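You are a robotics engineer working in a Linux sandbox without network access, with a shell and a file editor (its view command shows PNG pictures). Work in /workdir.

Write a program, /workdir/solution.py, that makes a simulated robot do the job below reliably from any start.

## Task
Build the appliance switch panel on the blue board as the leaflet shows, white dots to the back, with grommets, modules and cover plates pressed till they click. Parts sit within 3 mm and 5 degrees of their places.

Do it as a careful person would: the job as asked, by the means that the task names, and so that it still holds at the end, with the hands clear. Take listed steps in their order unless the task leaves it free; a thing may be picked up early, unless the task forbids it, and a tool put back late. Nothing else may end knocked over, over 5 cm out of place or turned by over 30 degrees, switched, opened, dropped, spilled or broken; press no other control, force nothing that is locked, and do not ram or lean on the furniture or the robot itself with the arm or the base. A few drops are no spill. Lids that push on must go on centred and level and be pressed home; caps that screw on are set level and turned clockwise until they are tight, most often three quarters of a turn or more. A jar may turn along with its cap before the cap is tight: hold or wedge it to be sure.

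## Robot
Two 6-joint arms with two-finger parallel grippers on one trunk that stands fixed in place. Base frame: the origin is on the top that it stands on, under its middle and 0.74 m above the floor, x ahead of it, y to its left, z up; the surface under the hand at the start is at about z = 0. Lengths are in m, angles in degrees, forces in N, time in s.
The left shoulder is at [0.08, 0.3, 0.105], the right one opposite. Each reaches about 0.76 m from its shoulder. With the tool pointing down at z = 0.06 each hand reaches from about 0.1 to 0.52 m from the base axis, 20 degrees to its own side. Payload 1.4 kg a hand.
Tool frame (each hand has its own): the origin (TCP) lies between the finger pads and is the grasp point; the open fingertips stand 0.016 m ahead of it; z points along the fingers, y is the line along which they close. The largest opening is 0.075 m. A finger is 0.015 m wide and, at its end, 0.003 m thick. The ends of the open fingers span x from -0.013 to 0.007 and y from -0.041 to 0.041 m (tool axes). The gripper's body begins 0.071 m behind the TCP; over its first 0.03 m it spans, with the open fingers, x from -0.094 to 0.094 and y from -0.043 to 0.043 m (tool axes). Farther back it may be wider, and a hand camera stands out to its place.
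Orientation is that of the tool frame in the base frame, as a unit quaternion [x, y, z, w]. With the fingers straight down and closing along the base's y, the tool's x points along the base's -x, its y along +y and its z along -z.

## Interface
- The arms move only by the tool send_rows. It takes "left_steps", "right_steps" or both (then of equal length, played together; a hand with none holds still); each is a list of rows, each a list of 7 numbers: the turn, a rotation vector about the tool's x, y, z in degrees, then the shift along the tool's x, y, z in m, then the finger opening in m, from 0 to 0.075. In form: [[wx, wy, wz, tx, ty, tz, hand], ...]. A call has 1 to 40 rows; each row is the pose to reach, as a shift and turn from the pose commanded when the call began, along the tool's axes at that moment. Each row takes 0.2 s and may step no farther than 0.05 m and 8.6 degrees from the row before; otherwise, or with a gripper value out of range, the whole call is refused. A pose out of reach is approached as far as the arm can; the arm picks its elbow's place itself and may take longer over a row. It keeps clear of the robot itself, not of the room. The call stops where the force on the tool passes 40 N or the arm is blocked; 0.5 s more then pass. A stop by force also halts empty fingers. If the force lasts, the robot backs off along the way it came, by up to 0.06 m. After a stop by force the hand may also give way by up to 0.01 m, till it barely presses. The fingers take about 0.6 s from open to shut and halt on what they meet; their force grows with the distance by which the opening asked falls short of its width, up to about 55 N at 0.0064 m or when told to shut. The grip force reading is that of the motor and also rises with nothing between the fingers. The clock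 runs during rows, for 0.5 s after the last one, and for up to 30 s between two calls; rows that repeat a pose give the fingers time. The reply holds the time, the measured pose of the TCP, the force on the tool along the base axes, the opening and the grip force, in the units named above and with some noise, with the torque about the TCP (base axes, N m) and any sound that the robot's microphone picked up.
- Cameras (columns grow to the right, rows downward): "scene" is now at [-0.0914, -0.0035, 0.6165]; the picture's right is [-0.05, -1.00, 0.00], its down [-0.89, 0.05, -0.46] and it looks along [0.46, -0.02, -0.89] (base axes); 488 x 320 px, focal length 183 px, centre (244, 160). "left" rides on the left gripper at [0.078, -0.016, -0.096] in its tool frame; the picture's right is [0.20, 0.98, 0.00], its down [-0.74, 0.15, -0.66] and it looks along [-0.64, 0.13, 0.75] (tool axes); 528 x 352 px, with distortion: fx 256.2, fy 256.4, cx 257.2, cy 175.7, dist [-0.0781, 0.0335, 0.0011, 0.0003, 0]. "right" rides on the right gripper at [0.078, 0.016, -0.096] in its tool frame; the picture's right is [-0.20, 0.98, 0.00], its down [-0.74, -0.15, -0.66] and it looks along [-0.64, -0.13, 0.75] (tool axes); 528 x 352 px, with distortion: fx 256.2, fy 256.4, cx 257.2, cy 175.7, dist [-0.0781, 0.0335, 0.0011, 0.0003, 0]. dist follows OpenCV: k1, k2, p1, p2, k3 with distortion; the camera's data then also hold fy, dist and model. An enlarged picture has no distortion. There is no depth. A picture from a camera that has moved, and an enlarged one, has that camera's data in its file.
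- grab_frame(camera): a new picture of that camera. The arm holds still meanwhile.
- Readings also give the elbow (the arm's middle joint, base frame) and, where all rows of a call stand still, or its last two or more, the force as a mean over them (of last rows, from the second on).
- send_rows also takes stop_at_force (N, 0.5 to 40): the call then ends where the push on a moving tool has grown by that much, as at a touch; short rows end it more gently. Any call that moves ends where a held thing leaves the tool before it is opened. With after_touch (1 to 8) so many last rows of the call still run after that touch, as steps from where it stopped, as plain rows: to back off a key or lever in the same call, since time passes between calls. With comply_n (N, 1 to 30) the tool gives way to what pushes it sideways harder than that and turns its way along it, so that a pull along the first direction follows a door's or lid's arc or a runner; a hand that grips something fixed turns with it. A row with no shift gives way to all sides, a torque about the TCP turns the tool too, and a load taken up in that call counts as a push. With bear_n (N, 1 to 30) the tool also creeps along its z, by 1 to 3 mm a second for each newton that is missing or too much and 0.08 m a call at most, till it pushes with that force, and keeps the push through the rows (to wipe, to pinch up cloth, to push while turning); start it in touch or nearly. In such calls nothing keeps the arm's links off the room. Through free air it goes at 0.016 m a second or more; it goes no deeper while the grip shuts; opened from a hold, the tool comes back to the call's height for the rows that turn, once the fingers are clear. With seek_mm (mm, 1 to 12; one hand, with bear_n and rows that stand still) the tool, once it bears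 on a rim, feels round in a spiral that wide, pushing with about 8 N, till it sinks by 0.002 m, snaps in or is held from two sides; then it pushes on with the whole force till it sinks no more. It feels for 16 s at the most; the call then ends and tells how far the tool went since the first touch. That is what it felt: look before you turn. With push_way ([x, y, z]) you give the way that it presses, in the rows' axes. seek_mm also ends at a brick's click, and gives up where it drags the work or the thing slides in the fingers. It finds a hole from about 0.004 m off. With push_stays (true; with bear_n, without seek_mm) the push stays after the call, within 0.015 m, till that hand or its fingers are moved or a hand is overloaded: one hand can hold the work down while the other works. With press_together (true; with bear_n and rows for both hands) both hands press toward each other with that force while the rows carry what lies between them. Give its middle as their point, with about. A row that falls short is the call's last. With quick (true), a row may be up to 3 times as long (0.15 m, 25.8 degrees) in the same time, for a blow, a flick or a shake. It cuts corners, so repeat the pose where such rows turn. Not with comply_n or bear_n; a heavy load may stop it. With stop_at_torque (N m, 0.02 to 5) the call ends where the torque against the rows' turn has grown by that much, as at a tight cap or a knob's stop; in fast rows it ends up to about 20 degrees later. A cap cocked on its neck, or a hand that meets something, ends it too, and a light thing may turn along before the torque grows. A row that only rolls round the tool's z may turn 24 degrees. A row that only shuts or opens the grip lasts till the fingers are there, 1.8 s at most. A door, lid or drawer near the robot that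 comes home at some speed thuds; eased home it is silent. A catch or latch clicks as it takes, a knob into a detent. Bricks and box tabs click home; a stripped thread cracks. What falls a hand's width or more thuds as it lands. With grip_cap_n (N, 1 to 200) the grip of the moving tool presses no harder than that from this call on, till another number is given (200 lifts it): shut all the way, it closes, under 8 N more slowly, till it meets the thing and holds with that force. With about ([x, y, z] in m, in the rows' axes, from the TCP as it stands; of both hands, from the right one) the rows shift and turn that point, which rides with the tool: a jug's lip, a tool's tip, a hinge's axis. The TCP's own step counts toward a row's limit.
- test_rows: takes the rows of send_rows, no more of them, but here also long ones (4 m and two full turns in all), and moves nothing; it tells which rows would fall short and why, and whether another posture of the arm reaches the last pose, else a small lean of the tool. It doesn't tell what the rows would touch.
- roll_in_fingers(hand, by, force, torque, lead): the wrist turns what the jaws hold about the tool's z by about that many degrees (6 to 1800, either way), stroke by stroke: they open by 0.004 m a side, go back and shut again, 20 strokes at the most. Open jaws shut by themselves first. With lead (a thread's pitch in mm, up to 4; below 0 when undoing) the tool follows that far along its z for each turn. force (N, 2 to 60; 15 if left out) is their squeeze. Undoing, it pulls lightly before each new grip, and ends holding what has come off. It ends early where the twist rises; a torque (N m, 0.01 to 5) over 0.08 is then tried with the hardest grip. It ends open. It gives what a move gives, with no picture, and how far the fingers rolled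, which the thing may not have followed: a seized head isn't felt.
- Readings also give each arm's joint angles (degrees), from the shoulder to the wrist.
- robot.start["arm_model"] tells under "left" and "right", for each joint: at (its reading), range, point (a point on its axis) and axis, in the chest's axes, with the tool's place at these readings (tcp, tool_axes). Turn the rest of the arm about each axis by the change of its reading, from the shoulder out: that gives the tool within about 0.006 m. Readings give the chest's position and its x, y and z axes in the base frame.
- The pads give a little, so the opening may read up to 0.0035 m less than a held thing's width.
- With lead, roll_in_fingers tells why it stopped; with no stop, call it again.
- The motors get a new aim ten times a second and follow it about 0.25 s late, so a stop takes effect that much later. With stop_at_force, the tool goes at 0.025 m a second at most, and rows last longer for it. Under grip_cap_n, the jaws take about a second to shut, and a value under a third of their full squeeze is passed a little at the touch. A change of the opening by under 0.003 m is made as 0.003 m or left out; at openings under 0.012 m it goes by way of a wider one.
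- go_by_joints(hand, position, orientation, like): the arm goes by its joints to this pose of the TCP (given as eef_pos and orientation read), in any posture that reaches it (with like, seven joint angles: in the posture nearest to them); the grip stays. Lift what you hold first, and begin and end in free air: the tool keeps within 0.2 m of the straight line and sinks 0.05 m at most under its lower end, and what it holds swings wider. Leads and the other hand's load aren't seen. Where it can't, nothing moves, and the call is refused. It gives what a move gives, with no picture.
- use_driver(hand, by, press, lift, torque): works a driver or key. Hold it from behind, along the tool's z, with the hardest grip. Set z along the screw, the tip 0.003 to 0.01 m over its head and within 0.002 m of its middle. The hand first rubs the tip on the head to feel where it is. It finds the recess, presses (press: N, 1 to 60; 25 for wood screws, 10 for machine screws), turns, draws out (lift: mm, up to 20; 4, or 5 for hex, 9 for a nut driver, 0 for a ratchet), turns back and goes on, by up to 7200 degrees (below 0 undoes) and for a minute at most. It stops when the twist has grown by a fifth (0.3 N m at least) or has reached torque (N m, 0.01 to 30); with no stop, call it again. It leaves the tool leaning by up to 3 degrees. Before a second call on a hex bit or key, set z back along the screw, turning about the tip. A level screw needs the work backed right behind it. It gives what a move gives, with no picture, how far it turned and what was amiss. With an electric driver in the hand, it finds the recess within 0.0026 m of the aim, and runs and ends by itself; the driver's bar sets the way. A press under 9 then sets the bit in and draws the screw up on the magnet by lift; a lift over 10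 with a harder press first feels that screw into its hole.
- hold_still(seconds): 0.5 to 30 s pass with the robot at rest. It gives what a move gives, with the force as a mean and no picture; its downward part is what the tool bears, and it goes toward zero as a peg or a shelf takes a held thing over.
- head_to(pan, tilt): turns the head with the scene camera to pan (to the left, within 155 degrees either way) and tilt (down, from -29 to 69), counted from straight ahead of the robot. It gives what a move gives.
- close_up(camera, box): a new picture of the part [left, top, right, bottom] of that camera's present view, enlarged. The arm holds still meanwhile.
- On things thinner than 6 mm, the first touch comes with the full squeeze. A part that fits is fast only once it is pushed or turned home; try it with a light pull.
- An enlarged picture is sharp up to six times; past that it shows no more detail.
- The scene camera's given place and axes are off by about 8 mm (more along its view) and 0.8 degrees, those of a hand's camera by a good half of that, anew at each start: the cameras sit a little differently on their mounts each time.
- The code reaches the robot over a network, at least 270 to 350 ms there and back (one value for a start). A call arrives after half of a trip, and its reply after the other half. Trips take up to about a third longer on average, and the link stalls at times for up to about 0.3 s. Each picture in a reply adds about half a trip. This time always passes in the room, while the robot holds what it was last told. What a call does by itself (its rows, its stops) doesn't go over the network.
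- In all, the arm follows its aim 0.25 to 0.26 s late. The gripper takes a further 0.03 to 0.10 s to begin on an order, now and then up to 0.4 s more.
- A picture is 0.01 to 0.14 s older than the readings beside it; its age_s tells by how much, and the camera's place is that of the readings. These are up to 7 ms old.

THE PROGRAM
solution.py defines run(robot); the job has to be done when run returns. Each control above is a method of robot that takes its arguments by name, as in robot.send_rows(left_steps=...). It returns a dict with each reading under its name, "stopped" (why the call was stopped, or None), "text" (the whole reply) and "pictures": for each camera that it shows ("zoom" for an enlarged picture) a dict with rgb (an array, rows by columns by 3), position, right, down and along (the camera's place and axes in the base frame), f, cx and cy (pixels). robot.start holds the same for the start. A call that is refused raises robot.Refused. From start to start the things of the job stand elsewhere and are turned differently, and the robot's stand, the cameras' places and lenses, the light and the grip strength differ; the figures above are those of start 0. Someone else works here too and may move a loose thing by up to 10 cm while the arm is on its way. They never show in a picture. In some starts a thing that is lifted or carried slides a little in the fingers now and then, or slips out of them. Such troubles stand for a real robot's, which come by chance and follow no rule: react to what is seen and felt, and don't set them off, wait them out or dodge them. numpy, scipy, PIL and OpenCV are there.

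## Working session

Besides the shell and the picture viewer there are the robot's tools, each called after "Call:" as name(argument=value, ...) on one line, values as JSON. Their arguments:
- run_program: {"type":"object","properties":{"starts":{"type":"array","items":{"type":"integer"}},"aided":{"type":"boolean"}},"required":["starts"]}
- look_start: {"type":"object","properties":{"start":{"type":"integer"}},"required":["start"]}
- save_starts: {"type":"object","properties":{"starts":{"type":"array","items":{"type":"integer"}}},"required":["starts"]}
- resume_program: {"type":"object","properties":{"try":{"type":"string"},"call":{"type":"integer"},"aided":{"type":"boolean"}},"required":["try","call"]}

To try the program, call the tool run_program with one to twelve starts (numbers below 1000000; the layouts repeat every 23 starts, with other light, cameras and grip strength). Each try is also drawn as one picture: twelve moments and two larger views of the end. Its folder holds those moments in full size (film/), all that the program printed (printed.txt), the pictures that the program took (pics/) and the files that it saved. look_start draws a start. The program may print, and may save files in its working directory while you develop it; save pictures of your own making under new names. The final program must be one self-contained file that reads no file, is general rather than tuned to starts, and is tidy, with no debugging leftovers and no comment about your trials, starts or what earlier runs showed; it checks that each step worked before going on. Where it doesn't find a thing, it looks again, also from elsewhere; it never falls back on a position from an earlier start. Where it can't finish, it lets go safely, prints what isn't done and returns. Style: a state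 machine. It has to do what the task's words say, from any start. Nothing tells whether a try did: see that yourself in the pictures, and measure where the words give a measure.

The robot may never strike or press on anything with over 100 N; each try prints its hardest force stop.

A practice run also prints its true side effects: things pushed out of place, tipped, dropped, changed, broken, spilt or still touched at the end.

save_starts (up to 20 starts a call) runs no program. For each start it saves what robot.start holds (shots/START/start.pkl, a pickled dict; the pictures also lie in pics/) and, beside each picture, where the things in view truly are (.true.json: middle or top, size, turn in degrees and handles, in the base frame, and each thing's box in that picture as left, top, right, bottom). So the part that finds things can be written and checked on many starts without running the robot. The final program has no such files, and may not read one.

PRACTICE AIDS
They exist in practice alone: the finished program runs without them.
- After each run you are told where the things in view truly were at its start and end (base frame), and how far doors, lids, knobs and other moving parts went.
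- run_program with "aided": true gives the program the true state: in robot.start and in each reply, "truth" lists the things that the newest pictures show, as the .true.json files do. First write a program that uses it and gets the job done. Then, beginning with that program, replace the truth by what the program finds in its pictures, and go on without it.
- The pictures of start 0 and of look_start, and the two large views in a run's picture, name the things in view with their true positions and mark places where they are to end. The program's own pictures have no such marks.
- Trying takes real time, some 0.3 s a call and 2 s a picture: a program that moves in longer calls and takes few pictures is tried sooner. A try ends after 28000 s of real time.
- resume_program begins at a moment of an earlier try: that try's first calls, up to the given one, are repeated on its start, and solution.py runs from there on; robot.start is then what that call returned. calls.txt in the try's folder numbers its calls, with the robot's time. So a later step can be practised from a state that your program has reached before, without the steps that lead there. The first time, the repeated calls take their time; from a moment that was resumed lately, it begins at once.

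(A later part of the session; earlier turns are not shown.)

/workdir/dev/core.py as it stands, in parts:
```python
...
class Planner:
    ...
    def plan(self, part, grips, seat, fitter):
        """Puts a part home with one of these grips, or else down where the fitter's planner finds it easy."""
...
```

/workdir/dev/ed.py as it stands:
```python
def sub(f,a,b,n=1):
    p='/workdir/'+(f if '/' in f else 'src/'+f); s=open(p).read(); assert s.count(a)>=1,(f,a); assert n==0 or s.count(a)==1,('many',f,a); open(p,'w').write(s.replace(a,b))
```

```bash
cd /workdir; cat src/80_job.py
```

```text
# ---------------------------------------------------------------- job

# Joint readings, in degrees, from which the hand camera looks down on the table.
LOOKOUTS = np.radians([(-10, -25, 110, 70, 50, 90), (-45, 5, 85, 85, 50, 90), (-55, -20, 110, 85, 50, 90),
                       (10, -20, 110, 85, 50, 90), (30, 20, 65, 80, 50, 90), (35, 5, 85, 80, 50, 90),
                       (-15, 5, 80, 78, 60, 90), (-80, -10, 100, 85, 50, 90),
                       (-15, -5, 95, 80, 130, -90), (55, -20, 110, 85, 130, -90)])
PARKED = np.radians((-50, -30, 110, 75, 90, 0))
TRIES = 30              # for each step of the leaflet
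PRESSES = (6, 10, 14, 18, 22, 26, 30, 34, 37, 42, 48)       # N
TIPPING = 4             # degrees; a part that turns more than this under the press is not going home
DITHER = ((0, 0), (0, -0.6), (0.6, 0), (0, 0.6), (-0.6, 0))     # of the aim, after a part has jammed
IN_HAND, SEATED = spread(1.5, 2, 1.2, 1), spread(0.4, 0.7, 0.6, 0.4)
ROUGH, FINE, LINED_UP = spread(1.5, 1.5, 1.5, 4), spread(1, 1, 1, 0.8), spread(0.6, 0.6, 0.6, 1.8)
AS_PLANNED, HOME = spread(3, 4, 3, 1.8), spread(3.5, 3.5, 2.2, 1.8)


class State(Enum):
    PREPARE = auto()
    SEARCH = auto()
    CHOOSE = auto()
    HUNT = auto()
    SWAP = auto()
    APPROACH = auto()
    GRASP = auto()
    CARRY = auto()
    SET_DOWN = auto()
    ALIGN = auto()
    INSERT = auto()
    PRESS = auto()
    RELEASE = auto()
    CHECK = auto()
    RECOVER = auto()
    GIVE_UP = auto()
    LET_GO = auto()
    FINISH = auto()
    END = auto()


# All other states go on to RECOVER.
AFTER_SETBACK = {State.GIVE_UP: State.LET_GO, State.LET_GO: State.FINISH, State.FINISH: State.END}


class Job:
    """The state machine. Each state is a method that gives the next state or raises a Setback.

    The right arm, the fitter, builds the panel; the left one hands on what is out of its reach.
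    """

    def __init__(self, robot):
        self.robot, self.belief = robot, Belief()
        self.fitter, self.helper = (Arm(robot, side, self.belief) for side in ('right', 'left'))
        self.world = World(self.belief, self.fitter)
        self.board = self.world.board
        self.fitted = []        # the parts of the steps that are done
        self.part = self.plan = None
        self.tries = self.misses = self.jams = self.blocks = 0

    def run(self, state=State.PREPARE):
        while state is not State.END:
            try:
                state = getattr(self, state.name.lower())()
            except (Setback, self.robot.Refused) as setback:
                print(f'{state.name}: {setback}')
                self.count(state, setback)
                state = AFTER_SETBACK.get(state, State.RECOVER)
        for step in LEAFLET[len(self.fitted):]:
            print(f'Not done: the {step.colour} {step.kind.name} in the {"back" if step.y == BACK else "front"} box.')

    def count(self, state, setback):
        """Counts a setback, so that the next try differs.

        A part that is missed twice may have fallen; after twice more it is looked for afresh.
        """
        self.blocks += isinstance(setback, NoWay)
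        self.jams += isinstance(setback, Jam)
        if state in (State.APPROACH, State.GRASP):
            self.misses += 1
            if self.misses % 2 == 0 and self.load is None:
                self.part.lose()
                self.part.fallen = self.part.seen = self.misses % 4 > 0

    # What the states share.

    @property
    def arm(self):
        return self.world.arm

    @property
    def other_arm(self):
        return self.helper if self.arm is self.fitter else self.fitter

    @property
    def planner(self):
        return Planner(self.arm, self.world, self.blocks)

    @property
    def step(self):
        return LEAFLET[len(self.fitted)]

    @property
    def load(self):
        """The part in hand, if any."""
        return self.part if self.part is not None and self.part.parent is self.arm.hand else None

    @property
    def present_grip(self):
        return self.plan.grip._replace(hold=inv(self.part.offset))

    @property
    def held_as_planned(self):
        return within(off(self.present_grip.hold, self.plan.grip.hold), AS_PLANNED)

    @property
    def clicked(self):
        return self.arm.sounds[-1:] in (['snap'], ['click'])

    @property
    def host(self):
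        """What the part of this step fits into, and that thing's own seat on the board."""
        step = self.step
        for done, part in reversed(list(zip(LEAFLET, self.fitted))):
            if done.y == step.y and done.kind is step.kind.host and (done.kind is YOKE or done.x == step.x):
                return part, seat_of(done)
        return self.board, np.eye(4)

    @property
    def target(self):
        """Where the part in hand is to end."""
        host, seat = self.host
        return host.pose @ inv(seat) @ self.plan.goal if self.plan.on_board else self.plan.goal

    def hand_at(self, height):
        """The hand's pose that holds the part this high over its target."""
        place = raised(self.target, height) @ shift(*DITHER[self.jams % len(DITHER)])
        return self.arm.attainable(place @ inv(self.part.offset))

    def go(self, goal, opening=0.0):
        """Takes the hand up, across and down; the fingers go to this opening once they are up."""
        arm, pace = self.arm, 35 if self.load is None else 20
        up, onward = self.planner.route(goal, opening, self.load)
        arm.travel(up, pace)
        arm.asked = opening
        arm.travel(onward, pace)
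        arm.anchor()

    def withdraw(self, goal):
        """Draws the hand off to this pose. False if it is held back each time."""
        goal = self.arm.attainable(goal)
        return any(self.arm.reach(goal, ROUGH) for _ in range(3))

    def lookouts(self, points):
        """The lookouts, those first that face these points."""
        def aside(lookout):
            back = inv(self.arm.linkage.truly(lookout)[0] @ self.arm.camera.offset)
            rays = [apply(back, point) for point in points]
            return min((-ray[2] / norm(ray) for ray in rays), default=0)
        return sorted(LOOKOUTS + np.radians([4, 3, -2, -2, 0, 6]) * np.sin(2 * self.tries), key=aside)

    def survey(self, lookout):
        self.go(lookout)
        if self.load is None and not self.arm.calibrated:
            self.arm.calibrate()
        self.world.discover()

    def sightings(self, poses):
        """The leads to the fallen part from one new place after another; those that face the first pose come first."""
        points = [apply(pose, self.part.kind.shape.middle) for pose in poses[:1]]
        stops = [stop for point in points for stop in self.planner.vantages(point)] + self.lookouts(points)
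        for stop in stops:
            if np.abs(stop - self.arm.joints).max() > 20 * DEG:
                with suppress(NoWay):
                    self.go(stop)
                    yield Hunt(self.world, self.part).best(poses)

    def watch(self):
        """Looks at the part and at its place, and gives its twist from there."""
        part, world, host = self.part, self.world, self.host[0]
        around = apply(self.target, rectangle(*2 * part.kind.shape.extent + 40, part.kind.entry - part.kind.seat))
        view = self.arm.snap(np.r_[part.corners, around])
        world.confirm(view, self.board)
        if host is not self.board:
            world.track(view, host, SEATED)
        world.confirm(view, part)
        return off(part.pose, self.target)

    # The states.

    def prepare(self):
        for arm, posture in ((self.helper, PARKED), (self.fitter, LOOKOUTS[0])):
            arm.travel([np.r_[arm.joints[0], posture[1:]], posture])
        return State.SEARCH

    def search(self):
        """Looks from one place after another till nothing is missing; with a part in hand, only for the board."""
        wanted = self.world.missing(None if self.load is None else BOARD)
        for lookout in self.lookouts([thing.middle for thing in wanted if thing.seen]):
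            if all(thing.found for thing in wanted):
                break
            with suppress(NoWay):
                self.survey(lookout)
        return State.CHOOSE

    def choose(self):
        """Picks the part for the next step, the arm, the grip and where to take it."""
        if len(self.fitted) == len(LEAFLET):
            return State.FINISH
        self.tries += 1
        if self.tries > TRIES:
            return State.GIVE_UP
        if not self.board.found:
            raise Setback('the board is not to be found')
        step, fitter = self.step, Planner(self.fitter, self.world)
        if self.load is not None:
            grips, take_anew = [self.present_grip], self.jams % 4 == 3
            plan = None if take_anew else self.planner.plan(self.part, grips, seat_of(step), fitter)
            plan = plan or self.planner.righting(self.part, grips, fitter)
            if plan is None:
                raise Setback(f'there is no place for the {self.part}')
            self.plan = plan
            return State.CARRY
        parts = [thing for thing in self.world.things
                 if thing not in self.fitted and thing.kind is step.kind and thing.colour == step.colour]
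        parts = [part for part in parts if part.fallen or part.parent is self.board] or parts
        for arm in (self.arm, self.other_arm):
            planner = Planner(arm, self.world, self.blocks)
            for part in sorted(parts, key=lambda part: norm(part.pose[:3, 3] - arm.linkage.base)):
                grips = rotated(planner.grips(part), self.misses ** 2) if part.found else None
                plan = grips and planner.plan(part, grips, seat_of(step), fitter)
                if plan:
                    self.part, self.plan = part, plan
                    return State.APPROACH if arm is self.arm else State.SWAP
        self.part = min(parts, key=lambda part: part.found)
        return State.HUNT if self.arm is self.fitter else State.SWAP

    def hunt(self):
        """Looks for a part that may have fallen, near by and then all round, till two views agree on how it lies."""
        part = self.part
        part.lose()
        for least in (CLEAR, FAINT):
            for first in self.sightings([part.pose] if part.seen else []):
                if first and first[0].score > least:
                    for second in itertools.islice(self.sightings([lead.pose for lead in first]), 2):
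                        pairs = [pair for pair in itertools.product(first, second) if agree(part.kind.shape, *pair)]
                        if pairs:
                            self.world.reclaim(part, max(pairs, key=lambda pair: pair[0].score + pair[1].score)[1])
                            return State.SEARCH
        part.fallen = False
        self.tries += TRIES // 4
        raise Setback(f'the {part} is not to be found')

    def swap(self):
        """Parks one arm and brings out the other."""
        self.go(PARKED)
        self.world.arm = self.other_arm
        self.survey(self.lookouts([self.part.middle])[0])
        return State.SEARCH

    def approach(self):
        """Brings the open fingers round the part, looking at it on the way."""
        arm, part, grip = self.arm, self.part, self.plan.grip
        planned = part.pose
        self.go(arm.linkage.lifted(backed(planned @ grip.hold, HOVER), 20), grip.opening)
        for distance, limits in ((HOVER, ROUGH), (0, FINE), (0, FINE)):
            self.world.confirm(arm.snap(part.corners), part)
            if not within(off(part.pose, planned), spread(8, 8, 10, 10)):
                return State.CHOOSE
            goal = backed(part.pose @ grip.hold, distance)
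            if not arm.reach(goal, limits) and not within(off(arm.hand.pose, goal), 3.5 * limits):
                raise Setback(f'the fingers meet something at the {part}')
        return State.GRASP

    def grasp(self):
        """Shuts the fingers, lifts the part a little and sees how it is held."""
        arm, part, grip = self.arm, self.part, self.plan.grip
        arm.grip(0)
        least, most = (-9, 7) if part.fallen else (-5, 2.5)
        if not least < arm.opening - grip.width < most:
            arm.grip(grip.opening)
            raise Setback(f'the fingers have missed the {part}')
        offset = inv(arm.hand.pose) @ part.pose
        part.attach(arm.hand, shift(y=inv(grip.hold)[1, 3] - offset[1, 3]) @ offset, IN_HAND)
        if not arm.reach(arm.attainable(arm.linkage.lifted(arm.hand.pose, 10)), ROUGH):
            raise Setback(f'the {part} does not come up')
        self.world.confirm(arm.snap(part.corners), part)
        return State.CARRY if self.held_as_planned else State.CHOOSE

    def carry(self):
        kind = self.part.kind
        self.go(self.hand_at(kind.hover - kind.seat if self.plan.on_board else 15))
        return State.ALIGN if self.plan.on_board else State.SET_DOWN

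    def set_down(self):
        """Lowers the part on to the table and lets go of it."""
        arm, part = self.arm, self.part
        part.found = self.world.look(part)
        for height in np.arange(-1, max(off(part.pose, self.target)[5] - 5, 7), 7)[::-1]:
            if not arm.reach(self.hand_at(height), LINED_UP, pace=3):
                break
        arm.push()
        arm.ungrip(self.plan.grip.opening)
        if part.fallen or tilt(part.pose) > 10:
            part.lose()
        else:
            part.put_down(spread(0.2, 3, 2, 0.3))
        self.withdraw(backed(arm.hand.pose, HOVER))
        return State.SEARCH if arm is self.fitter else State.SWAP

    def align(self):
        """Lines the part up, by sight, just over where it starts to fit."""
        kind = self.part.kind
        entry = kind.entry - kind.seat
        self.belief.loosen(self.board.slot, spread(0.05, 0.3, 0.7, 0.1))
        self.belief.loosen(self.part.slot, IN_HAND / 4)
        self.arm.sounds.clear()
        self.watch()
        for height, limits in ((entry + 12, ROUGH), (entry + 4, LINED_UP)):
            for _ in range(3):
                if not self.held_as_planned:
                    return State.CHOOSE
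                if not self.arm.reach(self.hand_at(height), limits, pace=4):
                    raise Jam(f'the {self.part} does not get over its place')
                self.watch()
                if within(off(self.arm.hand.pose, self.hand_at(height)), 1.4 * limits):
                    break
        return State.INSERT

    def insert(self):
        """Lowers the part into its place till it rests there."""
        kind = self.part.kind
        entry = kind.entry - kind.seat
        for height in np.linspace(entry - 3, 0.5, int(entry / 8) + 2):
            if not self.arm.reach(self.hand_at(height), spread(1.2, 1.2, 0.7, 2), pace=2):
                break
        self.arm.push(3, self.part.pose[:3, 3])
        if not within(self.watch(), spread(5, 5, 2.5, 4.5)):
            raise Jam(f'the {self.part} has jammed')
        return State.PRESS

    def press(self):
        """Presses the part home: lightly, or harder and harder if it has to click."""
        start, clicks = self.part.pose, self.part.kind.clicks
        point = start[:3, 3]
        for force in PRESSES if clicks else PRESSES[:1]:
            if self.clicked or apart(self.part.pose, start)[1] > TIPPING or not self.arm.push(force, point):
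                break
        self.arm.rest_on(point)
        if clicks and not self.clicked:
            raise Jam(f'the {self.part} does not click')
        return State.RELEASE

    def release(self):
        """Lets go of the part in its place and draws the fingers off it."""
        arm, part = self.arm, self.part
        arm.ungrip(max(arm.opening + 1, self.plan.grip.width) + 4)
        part.attach(self.board, inv(self.board.pose) @ self.target, SEATED)
        self.belief.loosen(arm.hand.slot, JOLTED)
        self.withdraw(raised(arm.hand.pose, max(BOX_RIM - part.kind.seat, 0) + 14))
        return State.CHECK

    def check(self):
        """A part is home if its click has held, or else if it is seen there.

        If not, the board may have been dragged along: it is looked for afresh, and the part is taken again.
        """
        part = self.part
        if not (self.clicked if part.kind.clicks else within(self.watch(), HOME)):
            self.board.found = False
            raise Setback(f'the {part} is not home')
        self.fitted.append(part)
        self.tries = self.misses = self.jams = self.blocks = 0
        return State.CHOOSE

    def recover(self):
        """Lets up and finds out whether the part is still in hand."""
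        self.tries += 1
        if self.load is not None and self.arm.opening < 0.6 * self.plan.grip.width - 2:
            print(f'RECOVER: the {self.part} has slipped out')
            self.part.lose()
        if self.tries > TRIES:
            return State.GIVE_UP
        self.arm.push()
        return State.SWAP if self.arm is self.helper and self.load is None else State.SEARCH

    def give_up(self):
        """Takes what is in hand to a free place, if it can."""
        plan = self.load and self.planner.righting(self.part, [self.present_grip], self.planner)
        if plan:
            self.plan = plan
            self.carry()
        return State.LET_GO

    def let_go(self):
        """Puts what is in hand straight down."""
        if self.load is not None:
            self.plan = Plan(self.present_grip, raised(self.part.pose, -self.part.corners[:, 2].min()), False)
            self.set_down()
        return State.FINISH

    def finish(self):
        self.go(PARKED)
        return State.END


def seat_of(step):
    return shift(step.x, step.y, step.kind.seat)


def run(robot):
    Job(robot).run()
```

```bash
cd /workdir; cat src/50_arm.py
```

```text
# ---------------------------------------------------------------- arm

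JOINTS = [0, 1, 3, 4, 5, 6]
PLAY = 0.12 * DEG           # how far the first joint trails its reading
WOBBLE = spread(0.12, 0.12, 0.5, 0.5)
STIFFNESS = 1e3 * np.array([80, 88, 84, 15, 14, 12])        # of the joints, in N mm a radian
TOUCH = 6.0                 # the upright force, in N, that tells of a touch
PINCH = 4.0                 # the grip force, in N, that tells of something between the fingers
WIDE_OPEN = 75.0
CLOSE_IN = 215.0            # within this distance of its foot or the head's post, the arm may meet the robot
LEAST_BEND = 30 * DEG       # of the elbow; straighter than this, the arm follows its aim badly
PICTURE = (528, 352)


class Setback(Exception):
    """A step didn't work out; the job has to look and choose anew."""


class NoWay(Setback):
    """The arm has stayed where it was, as it has no free way to its goal."""


class Jam(Setback):
    """The part in hand has met something short of its place."""


def camera_reading(picture):
    axes = Rotation.from_matrix(np.c_[picture['right'], picture['down'], picture['along']])
    return frame(axes.as_matrix(), 1e3 * np.asarray(picture['position']))


class Linkage:
    """An arm's kinematics as read, and as they truly are with the errors learnt so far."""

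    def __init__(self, start, side, belief):
        model, chest = start['arm_model'][side], np.array(start['chest position'])
        self.zero = np.radians(model['at'])[JOINTS]
        self.limits = np.radians(model['range'])[JOINTS]
        self.limits[2, 0] = LEAST_BEND
        self.axes = np.array(model['axis'])[JOINTS]
        self.axes /= norm(self.axes, axis=1, keepdims=True)
        self.points = 1e3 * (np.array(model['point'])[JOINTS] + chest)
        self.base = self.points[0] * (1, 1, 0)
        tool_axes = Rotation.from_matrix(np.transpose(model['tool_axes'])).as_matrix()
        self.home = frame(tool_axes, 1e3 * (model['tcp'] + chest))
        self.errors = np.zeros((4, 6))      # joint offsets, sag for each mm of lever, base twist, tool twist
        deviations = np.r_[[1.5 * DEG] * 6, [0.003 * DEG] * 6, spread(0.7, 0.3, 4, 4), spread(0.7, 0.7, 2, 2)]
        self.belief, self.slot = belief, belief.add(deviations, self.correct)
        self.joints = self.zero
        self.play = np.zeros(6)

    def correct(self, change):
        self.errors += change.reshape(4, 6)

    def as_read(self, joints):
        """The tool's pose, and its twist for a turn of each joint."""
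        pose, axes, points = np.eye(4), [], []
        for axis, point, angle in zip(self.axes, self.points, joints - self.zero):
            axes.append(pose[:3, :3] @ axis)
            points.append(apply(pose, point))
            turned = rotation(axis * angle)
            pose = pose @ frame(turned, point - turned @ point)
        pose = pose @ self.home
        return pose, np.c_[axes @ pose[:3, :3], np.cross(axes, pose[:3, 3] - points) @ pose[:3, :3]].T

    def levers(self, joints):
        """The lever of the hand's weight about each joint."""
        pose, slopes = self.as_read(joints)
        return -pose[2, :3] @ (slopes[3:] + np.cross(slopes[:3].T, (0, 0, -100)).T)

    def truly(self, joints):
        offsets, sag, base, tool = self.errors
        pose, slopes = self.as_read(joints + offsets + sag * self.levers(joints))
        return shift(*self.base) @ from_twist(base) @ shift(*-self.base) @ pose @ from_twist(tool), slopes

    @property
    def pose(self):
        return self.truly(self.joints - self.play)[0]

    def slopes(self):
        pose, by_joint = self.truly(self.joints)
        slopes = np.zeros((6, len(self.belief.cov)))
        by_base = adjoint(inv(pose) @ shift(*self.base))
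        slopes[:, self.slot] = np.c_[by_joint, by_joint * self.levers(self.joints), by_base, np.eye(6)]
        return slopes

    def read(self, pose, near):
        """The joint readings that go with this reading of the tool; failing those, the ones given as near."""
        joints = self.invert(self.as_read, pose, near)
        return near if joints is None else joints

    @staticmethod
    def invert(model, goal, joints):
        for _ in range(16):
            pose, slopes = model(joints)
            error = to_twist(inv(pose) @ goal)
            if np.abs(error * (100, 100, 100, 1, 1, 1)).max() < 0.01:
                return joints
            step = np.linalg.lstsq(slopes, error, rcond=None)[0]
            joints = joints + step * min(1, 0.5 / np.abs(step).max())
        return None

    def solve(self, goal, margin=3):
        """The joint readings that put the tool at this pose, or None if it is out of reach."""
        x, y, _ = self.outward(goal)
        bearing = np.arctan2(y, x) / DEG
        roll = (bearing - heading(goal)) % 360 - 180
        mirror = np.sign(self.axes[0, 2])
        joints = self.invert(self.truly, goal, np.radians([mirror * bearing, 15, 90, 60, 90, mirror * roll]))
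        leeway = np.ptp(self.limits, axis=1) / 2 - margin * DEG
        return joints if joints is not None and within(joints - self.limits.mean(1), leeway) else None

    def outward(self, pose):
        """The level vector from the arm's foot to this pose."""
        return (pose[:3, 3] - self.base) * (1, 1, 0)

    def lifted(self, pose, rise):
        """The pose raised; close in, it also draws away from the arm's foot, the more so if the fingers point there."""
        distance = norm(self.outward(pose))
        way = self.outward(pose) / distance
        away = max(np.interp(rise, (0, 32, 160), (0, 8, 136)), -rise * pose[:3, 2] @ way)
        return shift(*way * np.clip(CLOSE_IN - distance, 0, away)) @ raised(pose, rise)

    def solve_leaning(self, goal, pivot=TIPS):
        """As solve, with the fingers leaning outward, about a point of the tool, as far as the reach demands."""
        axis = np.cross(self.outward(goal), (0, 0, 1))
        pivot = apply(goal, pivot)
        for lean in (0, 1, 2, 3, 4, 6, 8, 10, 13, 16, 20, 25, 30, 36, 43):
            joints = self.solve(shift(*pivot) @ frame(rotation(axis / norm(axis) * lean * DEG)) @ shift(*-pivot) @ goal)
            if joints is not None:
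                return joints
        return None


class Arm:
    """One arm with its gripper and camera."""

    def __init__(self, robot, side, belief):
        self.robot, self.side, self.belief = robot, side, belief
        self.linkage = Linkage(robot.start, side, belief)
        self.hand = Body(belief, self.linkage, np.eye(4), WOBBLE)
        self.reply = robot.start
        self.aim = self.reading
        self.linkage.joints = self.linkage.read(self.aim, self.linkage.zero)
        picture = robot.start['pictures'][side]
        self.camera = Body(belief, self.hand, inv(self.aim) @ camera_reading(picture), spread(0.6, 0.6, 5, 5))
        self.lens = View(picture)
        self.asked = WIDE_OPEN
        self.calibrated = False
        self.adrift = False     # a row has fallen short, so the robot's aim may not be the one kept here
        self.sounds = []

    @property
    def reading(self):
        axes = Rotation.from_quat(self.reply[self.side + '_orientation']).as_matrix()
        return frame(axes, 1e3 * np.array(self.reply[self.side + '_eef_pos']))

    @property
    def opening(self):
        return 1e3 * self.reply[self.side + '_opening']

    @property
    def touching(self):
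        return abs(self.reply[self.side + '_contact_force'][2]) > TOUCH

    @property
    def joints(self):
        return self.linkage.joints

    def note(self, reply):
        """Takes in the reply to a move."""
        self.reply, linkage = reply, self.linkage
        self.sounds += re.findall(r'snap|click|pop', str(reply.get('heard')))
        joints = linkage.read(self.reading, np.radians(reply[self.side + '_joint angles'])[JOINTS])
        moved = joints - linkage.joints
        linkage.joints = joints
        linkage.play[0] = np.clip(linkage.play[0] + moved[0], -PLAY, PLAY)
        keep = np.exp(-np.abs(moved).max() / (6 * DEG))
        self.hand.offset = from_twist(keep * to_twist(self.hand.offset))
        self.belief.fade(self.hand.slot, WOBBLE, keep)

    def rows(self, poses):
        rows, turned = [], np.zeros(3)
        for pose in poses:
            twist = to_twist(inv(self.aim) @ pose)
            way = twist[:3] / DEG
            turned = min(way, way - 360 * way / (norm(way) + 1e-9), key=lambda choice: norm(choice - turned))
            rows.append(np.r_[turned, twist[3:] / 1e3, min(self.asked, WIDE_OPEN) / 1e3].tolist())
        return {self.side + '_steps': rows}

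    def allows(self, path):
        """Whether the arm, with its fingers as they are now, keeps clear of itself at all these joint readings."""
        poses = [self.linkage.as_read(joints)[0] for joints in path]
        way_there = [self.linkage.as_read(joints)[0] for joints in np.linspace(self.joints, path[0], 8)[1:-1]]
        text = self.robot.test_rows(**self.rows(way_there + poses))['text']
        last_short = re.search(r'fall short: row [\d, ]*?(\d+) \(', text)
        return last_short is None or int(last_short[1]) <= len(way_there)

    def send(self, poses):
        """Runs through these poses, as read. True if nothing stopped it."""
        for first in range(0, len(poses), 40):
            batch = poses[first:first + 40]
            self.note(self.robot.send_rows(**self.rows(batch)))
            short = 'out of reach' in self.reply['text']
            if self.reply['stopped'] or short:
                self.aim, self.adrift = self.reading, not self.reply['stopped']
                return False
            self.aim = batch[-1]
        return True

    @property
    def lead(self):
        """How far the joints' command is ahead of them."""
        return self.linkage.read(self.aim, self.joints) - self.joints

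    def command(self, path, pace):
        """Commands these joint angles one after the other, by at most pace mm a row."""
        limits = self.linkage.limits + (0.5 * DEG, -0.5 * DEG)
        poses = []
        for start, end in itertools.pairwise([self.joints + self.lead, *np.clip(path, *limits.T)]):
            for count in itertools.count(1):
                leg = [self.linkage.as_read(joints)[0] for joints in np.linspace(start, end, count + 1)]
                if all((np.array(apart(*pair)) < (pace, 8)).all() for pair in itertools.pairwise(leg)):
                    break
            poses += leg[1:]
        return self.send(poses)

    def travel(self, path, pace=35.0):
        """Goes through these joint readings, in free air."""
        if self.adrift:
            self.aim, self.adrift = self.reading, False
        if path and not self.command(np.array(path) + self.linkage.play, pace):
            raise Setback(f'the arm was stopped on its way ({self.reply["stopped"]})')

    def anchor(self):
        """Sets the robot's aim to the one kept here, as rows that fall only a little short part them unannounced."""
        if norm(self.linkage.outward(self.aim)) > CLOSE_IN:
            with suppress(self.robot.Refused):
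                self.note(self.robot.go_by_joints(
                    hand=self.side, position=(self.aim[:3, 3] / 1e3).tolist(),
                    orientation=Rotation.from_matrix(self.aim[:3, :3]).as_quat().tolist(),
                    like=self.reply[self.side + '_joint angles']))

    def push(self, force=0.0, point=np.zeros(3)):
        """Stays where it is and pushes straight down on a point; with no force, it lets up."""
        pose, slopes = self.linkage.truly(self.joints)
        down = -force * pose[2, :3]
        torques = slopes.T @ np.r_[np.cross(apply(inv(pose), point), down), down]
        return self.command([self.joints + torques / STIFFNESS] * 3, pace=4)

    def rest_on(self, point):
        """Bears lightly on a point; after a hard push, the arm springs back and has to let up again."""
        for _ in range(3):
            self.push(4, point)
            if not self.touching:
                break

    def move(self, goal, pace=6.0):
        """Takes the hand straight to a pose nearby; the command keeps its lead over the arm."""
        start, ahead = self.hand.pose, inv(self.hand.offset)
        twist = to_twist(inv(start) @ goal)
        count = max(int(max(norm(twist[3:]) / pace, norm(twist[:3]) / (4 * DEG))) + 1, 3)
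        path = [self.joints]
        for share in np.arange(1, count + 1) / count:
            path.append(self.linkage.invert(self.linkage.truly, start @ from_twist(share * twist) @ ahead, path[-1]))
            if path[-1] is None:
                raise Setback('the hand cannot reach its place')
        return self.command(np.array(path[1:]) + self.lead + self.linkage.play, pace)

    def reach(self, goal, limits, pace=6.0):
        """Moves till the joints' friction leaves the hand within these limits. False if it meets something."""
        for _ in range(7):
            if within(off(self.hand.pose, goal), limits):
                break
            if not self.move(goal, pace) or self.touching and not within(off(self.hand.pose, goal), limits):
                return False
        return True

    def attainable(self, goal):
        """This pose of the hand, leaning as far as the reach demands."""
        joints = self.linkage.solve_leaning(goal @ inv(self.hand.offset))
        if joints is None:
            raise Setback('the hand cannot reach its place')
        return self.linkage.truly(joints)[0] @ self.hand.offset

    def grip(self, opening):
        self.asked = opening
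        if not self.send([self.aim] * 5):
            self.send([self.aim] * 5)

    def ungrip(self, opening):
        """Opens the fingers this far, and farther if they sink beside something wider and pinch that."""
        for _ in range(3):
            self.grip(opening)
            if self.reply[self.side + '_grip_force'] < PINCH:
                break
            opening = self.opening + 4

    def snap(self, points=None):
        """A picture, enlarged to show these points if any are given."""
        size = np.array(PICTURE)
        middle, zoom = size / 2, 1
        if points is not None:
            pixels = np.clip(self.lens.project(apply(inv(self.camera.pose), points)), 0, size)
            zoom = np.clip((size / (np.ptp(pixels, axis=0) + 24)).min(), 1, 4)
            middle = np.clip((pixels.min(0) + pixels.max(0)) / 2, size / zoom / 2, size - size / zoom / 2)
        box = np.rint(np.r_[middle - size / zoom / 2, middle + size / zoom / 2]).astype(int).tolist()
        return View(self.robot.close_up(camera=self.side, box=box)['pictures']['zoom'])

    def calibrate(self):
        """Finds where the camera sits on the hand, from the open fingers in its picture."""
        self.grip(WIDE_OPEN)
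        fingers = hand_shape(round(self.opening, 1))
        view = self.snap(apply(self.hand.pose, fingers.edges.reshape(-1, 3)))
        for _ in range(2):
            pose, _, cov = self.hand.seen_from(self.camera)
            match = view.match(fingers, pose, cov, [])
            self.calibrated = match.support > 0.6
            if self.calibrated:
                self.hand.observe(self.camera, match)
        self.grip(0)
```

```bash
cd /workdir; cat src/60_world.py src/40_belief.py
```

```text
# ---------------------------------------------------------------- world

AREA = np.array([[50.0, -640.0], [600.0, 280.0]])       # the part of the table that is searched
ON_TABLE = spread(0.2, 20, 40, 0.3)
ANYHOW = spread(20, 20, 40, 40)
NUDGED, SLID = spread(0, 6, 5, 0), spread(7, 4, 4, 4)
JOLTED = spread(0.5, 0.5, 1.5, 1.5)         # how far the hand may have moved unknown to its joints


class Thing(Body):
    """The board or a part. It rides on the table, the hand or the board."""

    def __init__(self, belief, kind, colour):
        super().__init__(belief, None, np.eye(4), np.zeros(6))
        self.kind, self.colour = kind, colour
        self.seen = False       # it has a pose, if only an old one
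        self.found = False      # it was there at the last look
        self.fallen = False     # it may lie any way up, or on other things

    def __str__(self):
        return f'{self.colour} {self.kind.name}'

    @property
    def corners(self):
        return apply(self.pose, self.kind.shape.corners)

    @property
    def middle(self):
        return apply(self.pose, self.kind.shape.middle)

    @property
    def placed(self):
        """Whether its pose is known, and that of the thing it rides on."""
        return self.found and (not isinstance(self.parent, Thing) or self.parent.placed)

    @property
    def slack(self):
        """How far it may have moved since the last look."""
        return NUDGED if self.parent is None and not self.fallen else SLID

    def put_down(self, deviations):
        """Takes it as standing on the table, under where it is."""
        self.attach(None, shift(*self.middle[:2]) @ turn(z=heading(self.pose)), deviations)

    def lose(self):
        """Takes it as fallen somewhere near."""
        self.put_down(ON_TABLE)
        self.found, self.fallen = False, True


class World:
    """Finds the things with the arm's camera and keeps track of them."""

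    def __init__(self, belief, arm):
        self.belief, self.arm = belief, arm
        self.board = Thing(belief, BOARD, 'slate')
        self.stand = Thing(belief, STAND, 'white')
        self.things = [self.board, self.stand] + [Thing(belief, step.kind, step.colour) for step in LEAFLET]

    def scene(self, but=None):
        """All that may hide a thing from the camera."""
        back = inv(self.arm.camera.pose)
        things = [(thing.kind.shape, back @ thing.pose) for thing in self.things
                  if thing.placed and thing is not but and (but is None or thing.parent is not but)]
        return [(hand_shape(round(self.arm.opening)), inv(self.arm.camera.offset)), *things]

    def built(self, thing):
        """A thing's shape with the parts that ride on it."""
        shape = Shape().add(thing.kind.shape, np.eye(4))
        for part in self.things:
            if part.found and part.parent is thing:
                shape.add(part.kind.shape, part.offset)
        return shape

    def fit(self, view, thing, slack=np.zeros(6)):
        pose, _, cov = thing.seen_from(self.arm.camera)
        return view.match(self.built(thing), pose, cov + np.diag(slack ** 2), self.scene(thing))

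    def track(self, view, thing, slack):
        """Corrects a thing's pose from a picture. False if it isn't within the slack of where it was."""
        match, wider = self.fit(view, thing), self.fit(view, thing, slack + JOLTED)
        moved = wider.support > match.support + 0.05
        if max(match.support, wider.support * moved) < thing.kind.to_keep:
            return False
        if moved:
            self.belief.loosen(thing.slot, slack)
            self.belief.loosen(self.arm.hand.slot, JOLTED)
        thing.observe(self.arm.camera, wider if moved else match)
        return True

    def look(self, thing):
        return self.track(self.arm.snap(thing.corners), thing, thing.slack)

    def confirm(self, view, thing):
        """As track; if that fails it takes a second, wider picture, and then gives the thing up as lost."""
        thing.found = self.track(view, thing, thing.slack) or self.track(self.arm.snap(), thing, 2 * thing.slack)
        if not thing.found:
            raise Setback(f'the {thing} is not where it was')

    def review(self, view):
        """Checks that the loose things in this picture are still where they were."""
        for thing in self.things:
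            if thing.found and thing.parent is None and not thing.fallen:
                match = self.fit(view, thing)
                if thing is self.stand:
                    thing.found = match.share < 0.25 or match.support > STAND.to_keep
                elif match.share > 0.8 and match.support < 0.6:
                    thing.found = self.look(thing)
                elif match.share > 0.5 and match.support > 0.6:
                    thing.observe(self.arm.camera, match)

    def discover(self):
        """Looks for the missing things from where the arm stands."""
        view = self.arm.snap()
        self.review(view)
        for kind in KINDS:
            for pose in self.candidates(view, kind) if self.missing(kind) else ():
                if self.missing(kind) and not self.taken(kind, pose):
                    self.identify(kind, pose)
            if self.board.found and not self.stand.found:
                self.find_stand(view)

    def find_stand(self, view):
        """Looks for the leaflet behind the board, so that the hand can keep off it."""
        back, cov = inv(self.arm.camera.pose), np.diag(spread(0.5, 4, 14, 2) ** 2)
        x, y = self.board.pose[:2, 3]
        seeds = [shift(x + ahead, y + aside) @ turn(z=-90)
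                 for ahead in range(140, 320, 25) for aside in range(-160, 121, 28)]
        matches = [view.match(STAND.shape, back @ seed, cov, self.scene()) for seed in seeds]
        match = max(matches, key=lambda match: match.support * (match.share > 0.23))
        if match.support > STAND.to_find and match.share > 0.23:
            self.adopt(self.stand, match)

    def adopt(self, thing, match):
        """Takes a match for a thing that stands on the table."""
        thing.parent, thing.offset = None, self.arm.camera.pose @ match.pose
        thing.put_down(ON_TABLE)
        doubt = np.diag(spread(1, 0.3, 2, 2) ** 2) if thing is self.stand else 0
        thing.observe(self.arm.camera, match._replace(cov=match.cov + doubt))
        thing.seen = thing.found = True

    def reclaim(self, part, lead):
        """Takes a lead for how a fallen part lies; it is no longer fallen if it stands face up on the table."""
        camera = self.arm.camera
        part.attach(None, lead.pose, ANYHOW)
        part.observe(camera, lead.match._replace(cov=lead.match.cov + np.diag(spread(2, 2, 2, 2) ** 2)))
        part.fallen = np.abs(part.corners - part.kind.shape.corners)[:, 2].max() > 6
        if not part.fallen:
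            standing = shift(*part.middle[:2]) @ turn(z=heading(part.pose) % 180 - 180)
            self.identify(part.kind, inv(camera.pose) @ standing)
        part.fallen = not part.found
        part.seen = part.found = True

    def missing(self, kind=None):
        """The things that should stand somewhere on the table."""
        return [thing for thing in self.things
                if not (thing.found or thing.fallen) and (kind is None or thing.kind is kind)]

    def taken(self, kind, pose):
        """Whether something known already explains what the camera shows there."""
        eye = self.arm.camera.pose[:3, 3]
        top = apply(self.arm.camera.pose @ pose, np.array([0, 0, kind.top]))
        for thing in self.things:
            if thing.found and thing.parent is None and thing is not self.stand:
                ray = apply(inv(thing.pose), np.linspace(top, top + 0.1 * (eye - top), 8))
                if (np.abs(ray[:, :2]) < thing.kind.shape.extent + 5).all(1).any():
                    return True
        return False

    def candidates(self, view, kind):
        """The poses at which this picture may show a missing thing of this kind, the likeliest first."""
        scene, missing = self.scene(), self.missing(kind)
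        slides = (0, -PITCH, PITCH) if kind is YOKE else (0,)       # a yoke's windows look alike
        matches = [view.match(self.built(missing[0]), pose @ shift(x), spotting_cov(kind, pose), scene)
                   for pose in view.spot(self.arm.camera.pose, kind, AREA)
                   if not self.taken(kind, pose) and view.tint(kind, pose, scene) in [thing.colour for thing in missing]
                   for x in slides]
        matches = [match for match in matches if match.support > 0.42 and match.share > 0.5]
        return [match.pose for match in sorted(matches, key=lambda match: -match.support)]

    def identify(self, kind, pose):
        """Takes a closer look at what may be a missing thing."""
        arm, scene, cov = self.arm, self.scene(), spotting_cov(kind, pose)
        shape = self.built(self.missing(kind)[0])
        view = arm.snap(apply(arm.camera.pose @ pose, 1.2 * shape.corners))
        match = view.match(shape, pose, cov, scene)
        if kind is SWITCH:
            whiteness = [view.colour(apply(match.pose @ turn(z=yaw), DOT)).min() for yaw in (0, 180)]
            if max(whiteness) < 1.25 * min(whiteness):
                return
            match = view.match(shape, match.pose @ turn(z=180 * np.argmax(whiteness)), cov / 4, scene)
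        colour, place = view.tint(kind, match.pose, scene), arm.camera.pose @ match.pose
        things = [thing for thing in self.missing(kind) if thing.colour == colour]
        plain = not kind.shape.small or view.plain(apply(match.pose, kind.patch))
        if things and plain and match.support > kind.to_find and match.share > (0.5 if kind is BOARD else 0.75):
            self.adopt(min(things, key=lambda thing: apart(thing.pose, place)[0]), match)


def spotting_cov(kind, pose):
    """How far a thing may be from where the camera has spotted it: most of all along the line of sight."""
    cov, eye = np.diag(spread(2.5, 4, 1.5 if kind.shape.small else 4, 1.5) ** 2), inv(pose)[:3, 3]
    cov[3:, 3:] += np.outer(eye, eye) * 0.03 ** 2
    return cov
# ---------------------------------------------------------------- belief

class Belief:
    """A Kalman filter over all uncertain poses and arm errors."""

    def __init__(self):
        self.cov = np.zeros((0, 0))
        self.owners = []

    def add(self, deviations, correct):
        """Takes on new unknowns; correct(change) is called with each change of them."""
        slot = slice(len(self.cov), len(self.cov) + len(deviations))
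        self.cov = np.pad(self.cov, (0, len(deviations)))
        self.owners.append((slot, correct))
        self.loosen(slot, deviations)
        return slot

    def loosen(self, slot, deviations):
        self.cov[slot, slot] += np.diag(deviations ** 2)

    def fade(self, slot, deviations, keep=0.0):
        """Forgets all but a share of what is known of these unknowns."""
        self.cov[slot, :] *= keep
        self.cov[:, slot] *= keep
        self.loosen(slot, deviations * np.sqrt(1 - keep ** 2))

    def update(self, slopes, surprise, noise):
        gain = self.cov @ slopes.T @ inv(slopes @ self.cov @ slopes.T + noise)
        self.cov -= gain @ slopes @ self.cov
        self.cov = (self.cov + self.cov.T) / 2
        change = gain @ surprise
        for slot, correct in self.owners:
            correct(change[slot])


class Body:
    """Something at an uncertain offset from its parent; with no parent, from the base frame."""

    def __init__(self, belief, parent, offset, deviations):
        self.belief, self.parent, self.offset = belief, parent, offset
        self.slot = belief.add(deviations, self.correct)

    def correct(self, twist):
        self.offset = self.offset @ from_twist(twist)

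    def attach(self, parent, offset, deviations):
        self.parent, self.offset = parent, offset
        self.belief.fade(self.slot, deviations)

    @property
    def pose(self):
        return self.offset if self.parent is None else self.parent.pose @ self.offset

    def slopes(self):
        """The twist of this body for a change in each of the filter's unknowns."""
        if self.parent is None:
            slopes = np.zeros((6, len(self.belief.cov)))
        else:
            slopes = adjoint(inv(self.offset)) @ self.parent.slopes()
        slopes[:, self.slot] += np.eye(6)
        return slopes

    def seen_from(self, camera):
        """Its pose in the camera's axes, that pose's slopes and its covariance."""
        pose = inv(camera.pose) @ self.pose
        slopes = self.slopes() - adjoint(inv(pose)) @ camera.slopes()
        return pose, slopes, slopes @ self.belief.cov @ slopes.T

    def observe(self, camera, match):
        pose, slopes, _ = self.seen_from(camera)
        surprise = to_twist(inv(pose) @ match.pose) + match.twist
        self.belief.update(slopes, surprise, match.cov + np.diag(spread(0.15, 0.1, 0.1, 0.1) ** 2))
```

```bash
cd /workdir/dev; export OMP_NUM_THREADS=1; cat lg.py | head -30; python3 lg.py 041:130 295:299 | cut -c1-200; python3 lg.py 041:139 216:220 | cut -c1-200; cat ed.py; cat build.py
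```

```text
from dbg import *
st,L=load(rundir(sys.argv[1]).split('/')[-1]); a,b=map(int,sys.argv[2].split(':'))
for i in range(a,b):
    n,k,r,tag=L[i]
    if 'right_eef_pos' not in r: continue
    s=k.get('right_steps'); o={x:y for x,y in k.items() if 'steps' not in x and x!='push_way'}
    print(i,tag,n,len(s) if s else '',(np.array(s[-1])*([1]*3+[1e3]*4)).round(1) if s else '',o or '','t%.1f'%r['clock'],np.array(r['right_eef_pos'])*1e3,'F',np.array(r['right_contact_force']),'o%.1f'%(r['right_opening']*1e3),'g',r['right_grip_force'],r['stopped'] or '')
if len(sys.argv)>3: print(L[int(sys.argv[3])][2]['text'],L[int(sys.argv[3])][2].keys())
295 approach send_rows 3 [-0.3 -0.1  0.1 -0.2  1.8 -0.7 37.2]  t349.4 [ 230.9 -422.5   30.6] F [ 0.3 -0.2 -0.5] o36.9 g 0.0 
296 grasp send_rows 5 [-0.  0.  0. -0.  0.  0.  0.]  t351.5 [ 230.9 -422.5   30.4] F [-0.8  0.1  0.5] o18.2 g 56.2 
297 grasp send_rows 5 [-0.   0.   0.  -0.   0.   0.  37.2]  t353.5 [ 230.8 -422.4   30.3] F [-0.4 -0.6  0. ] o37.2 g 0.1 
298 recover send_rows 3 [ 0.1  0.1  0.  -0.4 -1.1  0.3 37.2]  t355.0 [ 230.2 -421.8   30.4] F [-0.4 -0.2  0.5] o37.2 g 0.1 
217 grasp send_rows 5 [-0. -0. -0. -0.  0.  0.  0.]  t231.4 [ 224.5 -225.5   44. ] F [-0.7  0.7 -0.1] o35.2 g 52.7 
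218 grasp send_rows 5 [-0.  -0.  -0.  -0.   0.   0.  52.5]  t233.4 [ 224.8 -225.8   44.2] F [ 0.9  0.  -0.3] o52.2 g 0.2 
219 recover send_rows 3 [ 0.2  0.1  0.  -0.6 -0.1  1.3 52.5]  t234.8 [ 224.8 -225.8   43.8] F [-1.2 -0.7  0. ] o52.2 g 0.2 
def sub(f,a,b,n=1):
    p='/workdir/'+(f if '/' in f else 'src/'+f); s=open(p).read(); assert s.count(a)>=1,(f,a); assert n==0 or s.count(a)==1,('many',f,a); open(p,'w').write(s.replace(a,b))
"""build.py [extra dev files...]: concatenates src/*.py (+ extras) into solution.py; always writes dev/core.py"""
import sys,glob
core='\n\n'.join(open(f).read() for f in sorted(glob.glob('/workdir/src/*.py')))
open('/workdir/dev/core.py','w').write(core)
open('/workdir/solution.py','w').write(core+''.join('\n\n'+open('/workdir/dev/'+f).read() for f in sys.argv[1:]))
```

```bash
cd /workdir/dev; export OMP_NUM_THREADS=1; cp -r ../src ../src_v9; python3 - <<'E'
from ed import sub
sub('80_job.py',"least, most = (-9, 7) if part.fallen else (-5, 2.5)","least, most = (-5, 2.5) if self.plan.on_board else (-12, 7)")
E
cd ..; python3 dev/build.py rec.py opt.py trace.py; python3 -c "import solution"; cat dev/opt.py dev/trace.py dev/rec.py | cut -c1-200
```

```text
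_STOP=17
_STOP=globals().get('_STOP',17); _RESUME=globals().get('_RESUME')
def _trace(J,robot):
    for st in State:
        n=st.name.lower()
        if hasattr(J,n):
            def w(f=getattr(J,n),n=n):
                robot.tag=n
                if n=='choose' and len(J.fitted)>=_STOP: return State.FINISH
                if n in('choose','recover','search'): robot.chk[len(robot.log),n]=_dump(J)
                x=''
                if n=='approach': g=J.plan.grip; x='%s at %s side %d lean %d%s%s'%(J.part,J.part.pose[:3,3].round(),heading(g.hold),np.degrees(np.arccos(-g.hold[2,2])),'' if J.plan.on_board else ' REL
                if n=='carry': x='open %.1f in hand %s'%(J.arm.opening,off(J.present_grip.hold,J.plan.grip.hold)*_U)
                if n=='release': x='F %s'%[round(max(l[2].get('right_contact_force',[0,0,0])[2] for l in robot.log[-3:]))]
                print('[%d t%.0f] %s %s'%(len(robot.log),J.arm.reply['clock'],n,x))
                r=f()
                if n=='search': print('   missing',[str(t) for t in J.world.missing()])
                return r
            setattr(J,n,w)
    def watch(f=J.watch):
        e=f(); s=[x['r'][3] for x in _FITS if x['i']==len(robot.log)-1][::2]
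        print('     %d'%(len(robot.log)-1),e*_U,'F',np.array(J.arm.reply['right_contact_force']),np.array(s)); return e
    J.watch=watch
    if '_meddle' in globals(): _meddle(J,robot)
_print=print
def print(*a):
    with open('trace.txt','a') as f: _print(*a,file=f)
def run(robot):
    robot=Rec(robot)
    try:
        if _RESUME: J=_load(_b64.b85decode(_RESUME[1]),robot); state=State[_RESUME[0].upper()]
        else: J=Job(robot); state=State.PREPARE
        _trace(J,robot); J.run(state); _print('fitted',len(J.fitted),'calls',len(robot.log))
    finally: robot.save()

def _best(s,h,f=Hunt.best):
    r=f(s,h); print('L%d '%(len(_REC[0].log)-1)+(' '.join('%.2f t%.0f'%(l.score,tilt(l.pose)) for l in r[:3])+' @%d,%d,%d'%tuple(apply(r[0].pose,s.shape.middle)) if r else '-')); return r
Hunt.best=_best
import pickle as _pk, time as _time, sys as _sys, io as _io, zlib as _zl, base64 as _b64
np.set_printoptions(precision=2,suppress=True,linewidth=200)
_U=np.r_[[1/DEG]*3,[1]*3]
_FITS=[]; _REC=[]
def _name(shape):
    for k in KINDS+(STAND,):
        if k.shape is shape: return k.name
    for k in KINDS:
        if len(shape.corners)>=len(k.shape.corners) and np.allclose(shape.corners[:len(k.shape.corners)],k.shape.corners) and np.allclose(shape.edges[:len(k.shape.edges)],k.shape.edges): return k.name
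    return float(2*abs(shape.corners[0,1]))
_vi,_vm=View.__init__,View.match
def _init(s,p):
    _vi(s,p); s.index=len(_REC[0].log)-1 if _REC else -1
def _match(s,shape,pose,cov,scene):
    r=_vm(s,shape,pose,cov,scene); f=_sys._getframe(1)
    if f.f_code.co_name!='refined': _FITS.append(dict(i=s.index,by=f.f_code.co_name+'<'+f.f_back.f_code.co_name,shape=_name(shape),pose=pose,cov=cov,scene=[(_name(a),b) for a,b in scene],r=tuple(r)))
    return r
View.__init__,View.match=_init,_match
def _slim(r): return {**r,'pictures':{c:{a:b for a,b in p.items() if a!='rgb'} for c,p in (r.get('pictures') or {}).items()}}
class Rec:
    """records every call"""
    def __init__(s,robot): s._r=robot; s.start=robot.start; s.log=[]; s.Refused=robot.Refused; s.tag=''; _REC[:]=[s]; _FITS.clear(); s.chk={}
    def __getattr__(s,n):
        def f(**k):
            r=getattr(s._r,n)(**k); s.log.append((n,k,_slim(r),s.tag))
            ex=[x for x in r.get('text','').split('\n') if x and not x.startswith(('left_','right_','chest','head','clock','left joints','right joints','stops so far'))]
            if ex and n not in('close_up','grab_frame','test_rows'): print('   >>',len(s.log)-1,' | '.join(ex)[:300])
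            return r
        return f
    def save(s): _pk.dump((s.start,s.log),open('log.pkl','wb')); _pk.dump(_FITS,open('fits.pkl','wb')); _pk.dump(s.chk,open('chk.pkl','wb'))
def _dump(J):
    """the job's state, with classes, kinds and the robot by name"""
    G=globals(); names={id(v):k for k,v in G.items() if isinstance(v,(Kind,type,Shape)) and not k.startswith('_') and (not isinstance(v,type) or v.__module__==Job.__module__)}
    class P(_pk.Pickler):
        def persistent_id(s,o):
            if o is J.robot: return 'robot'
            if isinstance(o,View): return ('view',o.focal,tuple(o.centre),tuple(o.size))
            return names.get(id(o))
    b=_io.BytesIO(); keep=[a.reply for a in(J.fitter,J.helper)]
    for a in(J.fitter,J.helper): a.reply={k:v for k,v in a.reply.items() if k not in('pictures','truth','arm_model')}
    P(b).dump({k:v for k,v in J.__dict__.items() if not callable(v) or k=='robot'})
    J.fitter.reply,J.helper.reply=keep
    return _zl.compress(b.getvalue(),1)
def _load(data,robot):
    class Un(_pk.Unpickler):
        def persistent_load(s,p):
            if p=='robot': return robot
            if isinstance(p,tuple):
                v=View.__new__(View); v.focal,v.centre,v.size=p[1],np.array(p[2]),np.array(p[3]); return v
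            return globals()[p]
    J=Job.__new__(Job); J.__dict__.update(Un(_io.BytesIO(_zl.decompress(data))).load()); return J
def kind_of(n):
    for k,w in((BOARD,'mounting board'),(YOKE,'grid yoke'),(SWITCH,'switch module'),(CARRIER,'fuse carrier'),(FUSE,'fuse module'),(BLANK,'blank module'),(GROMMET,'cable grommet'),(COVER,'brass cover')
        if w in n: return k
```

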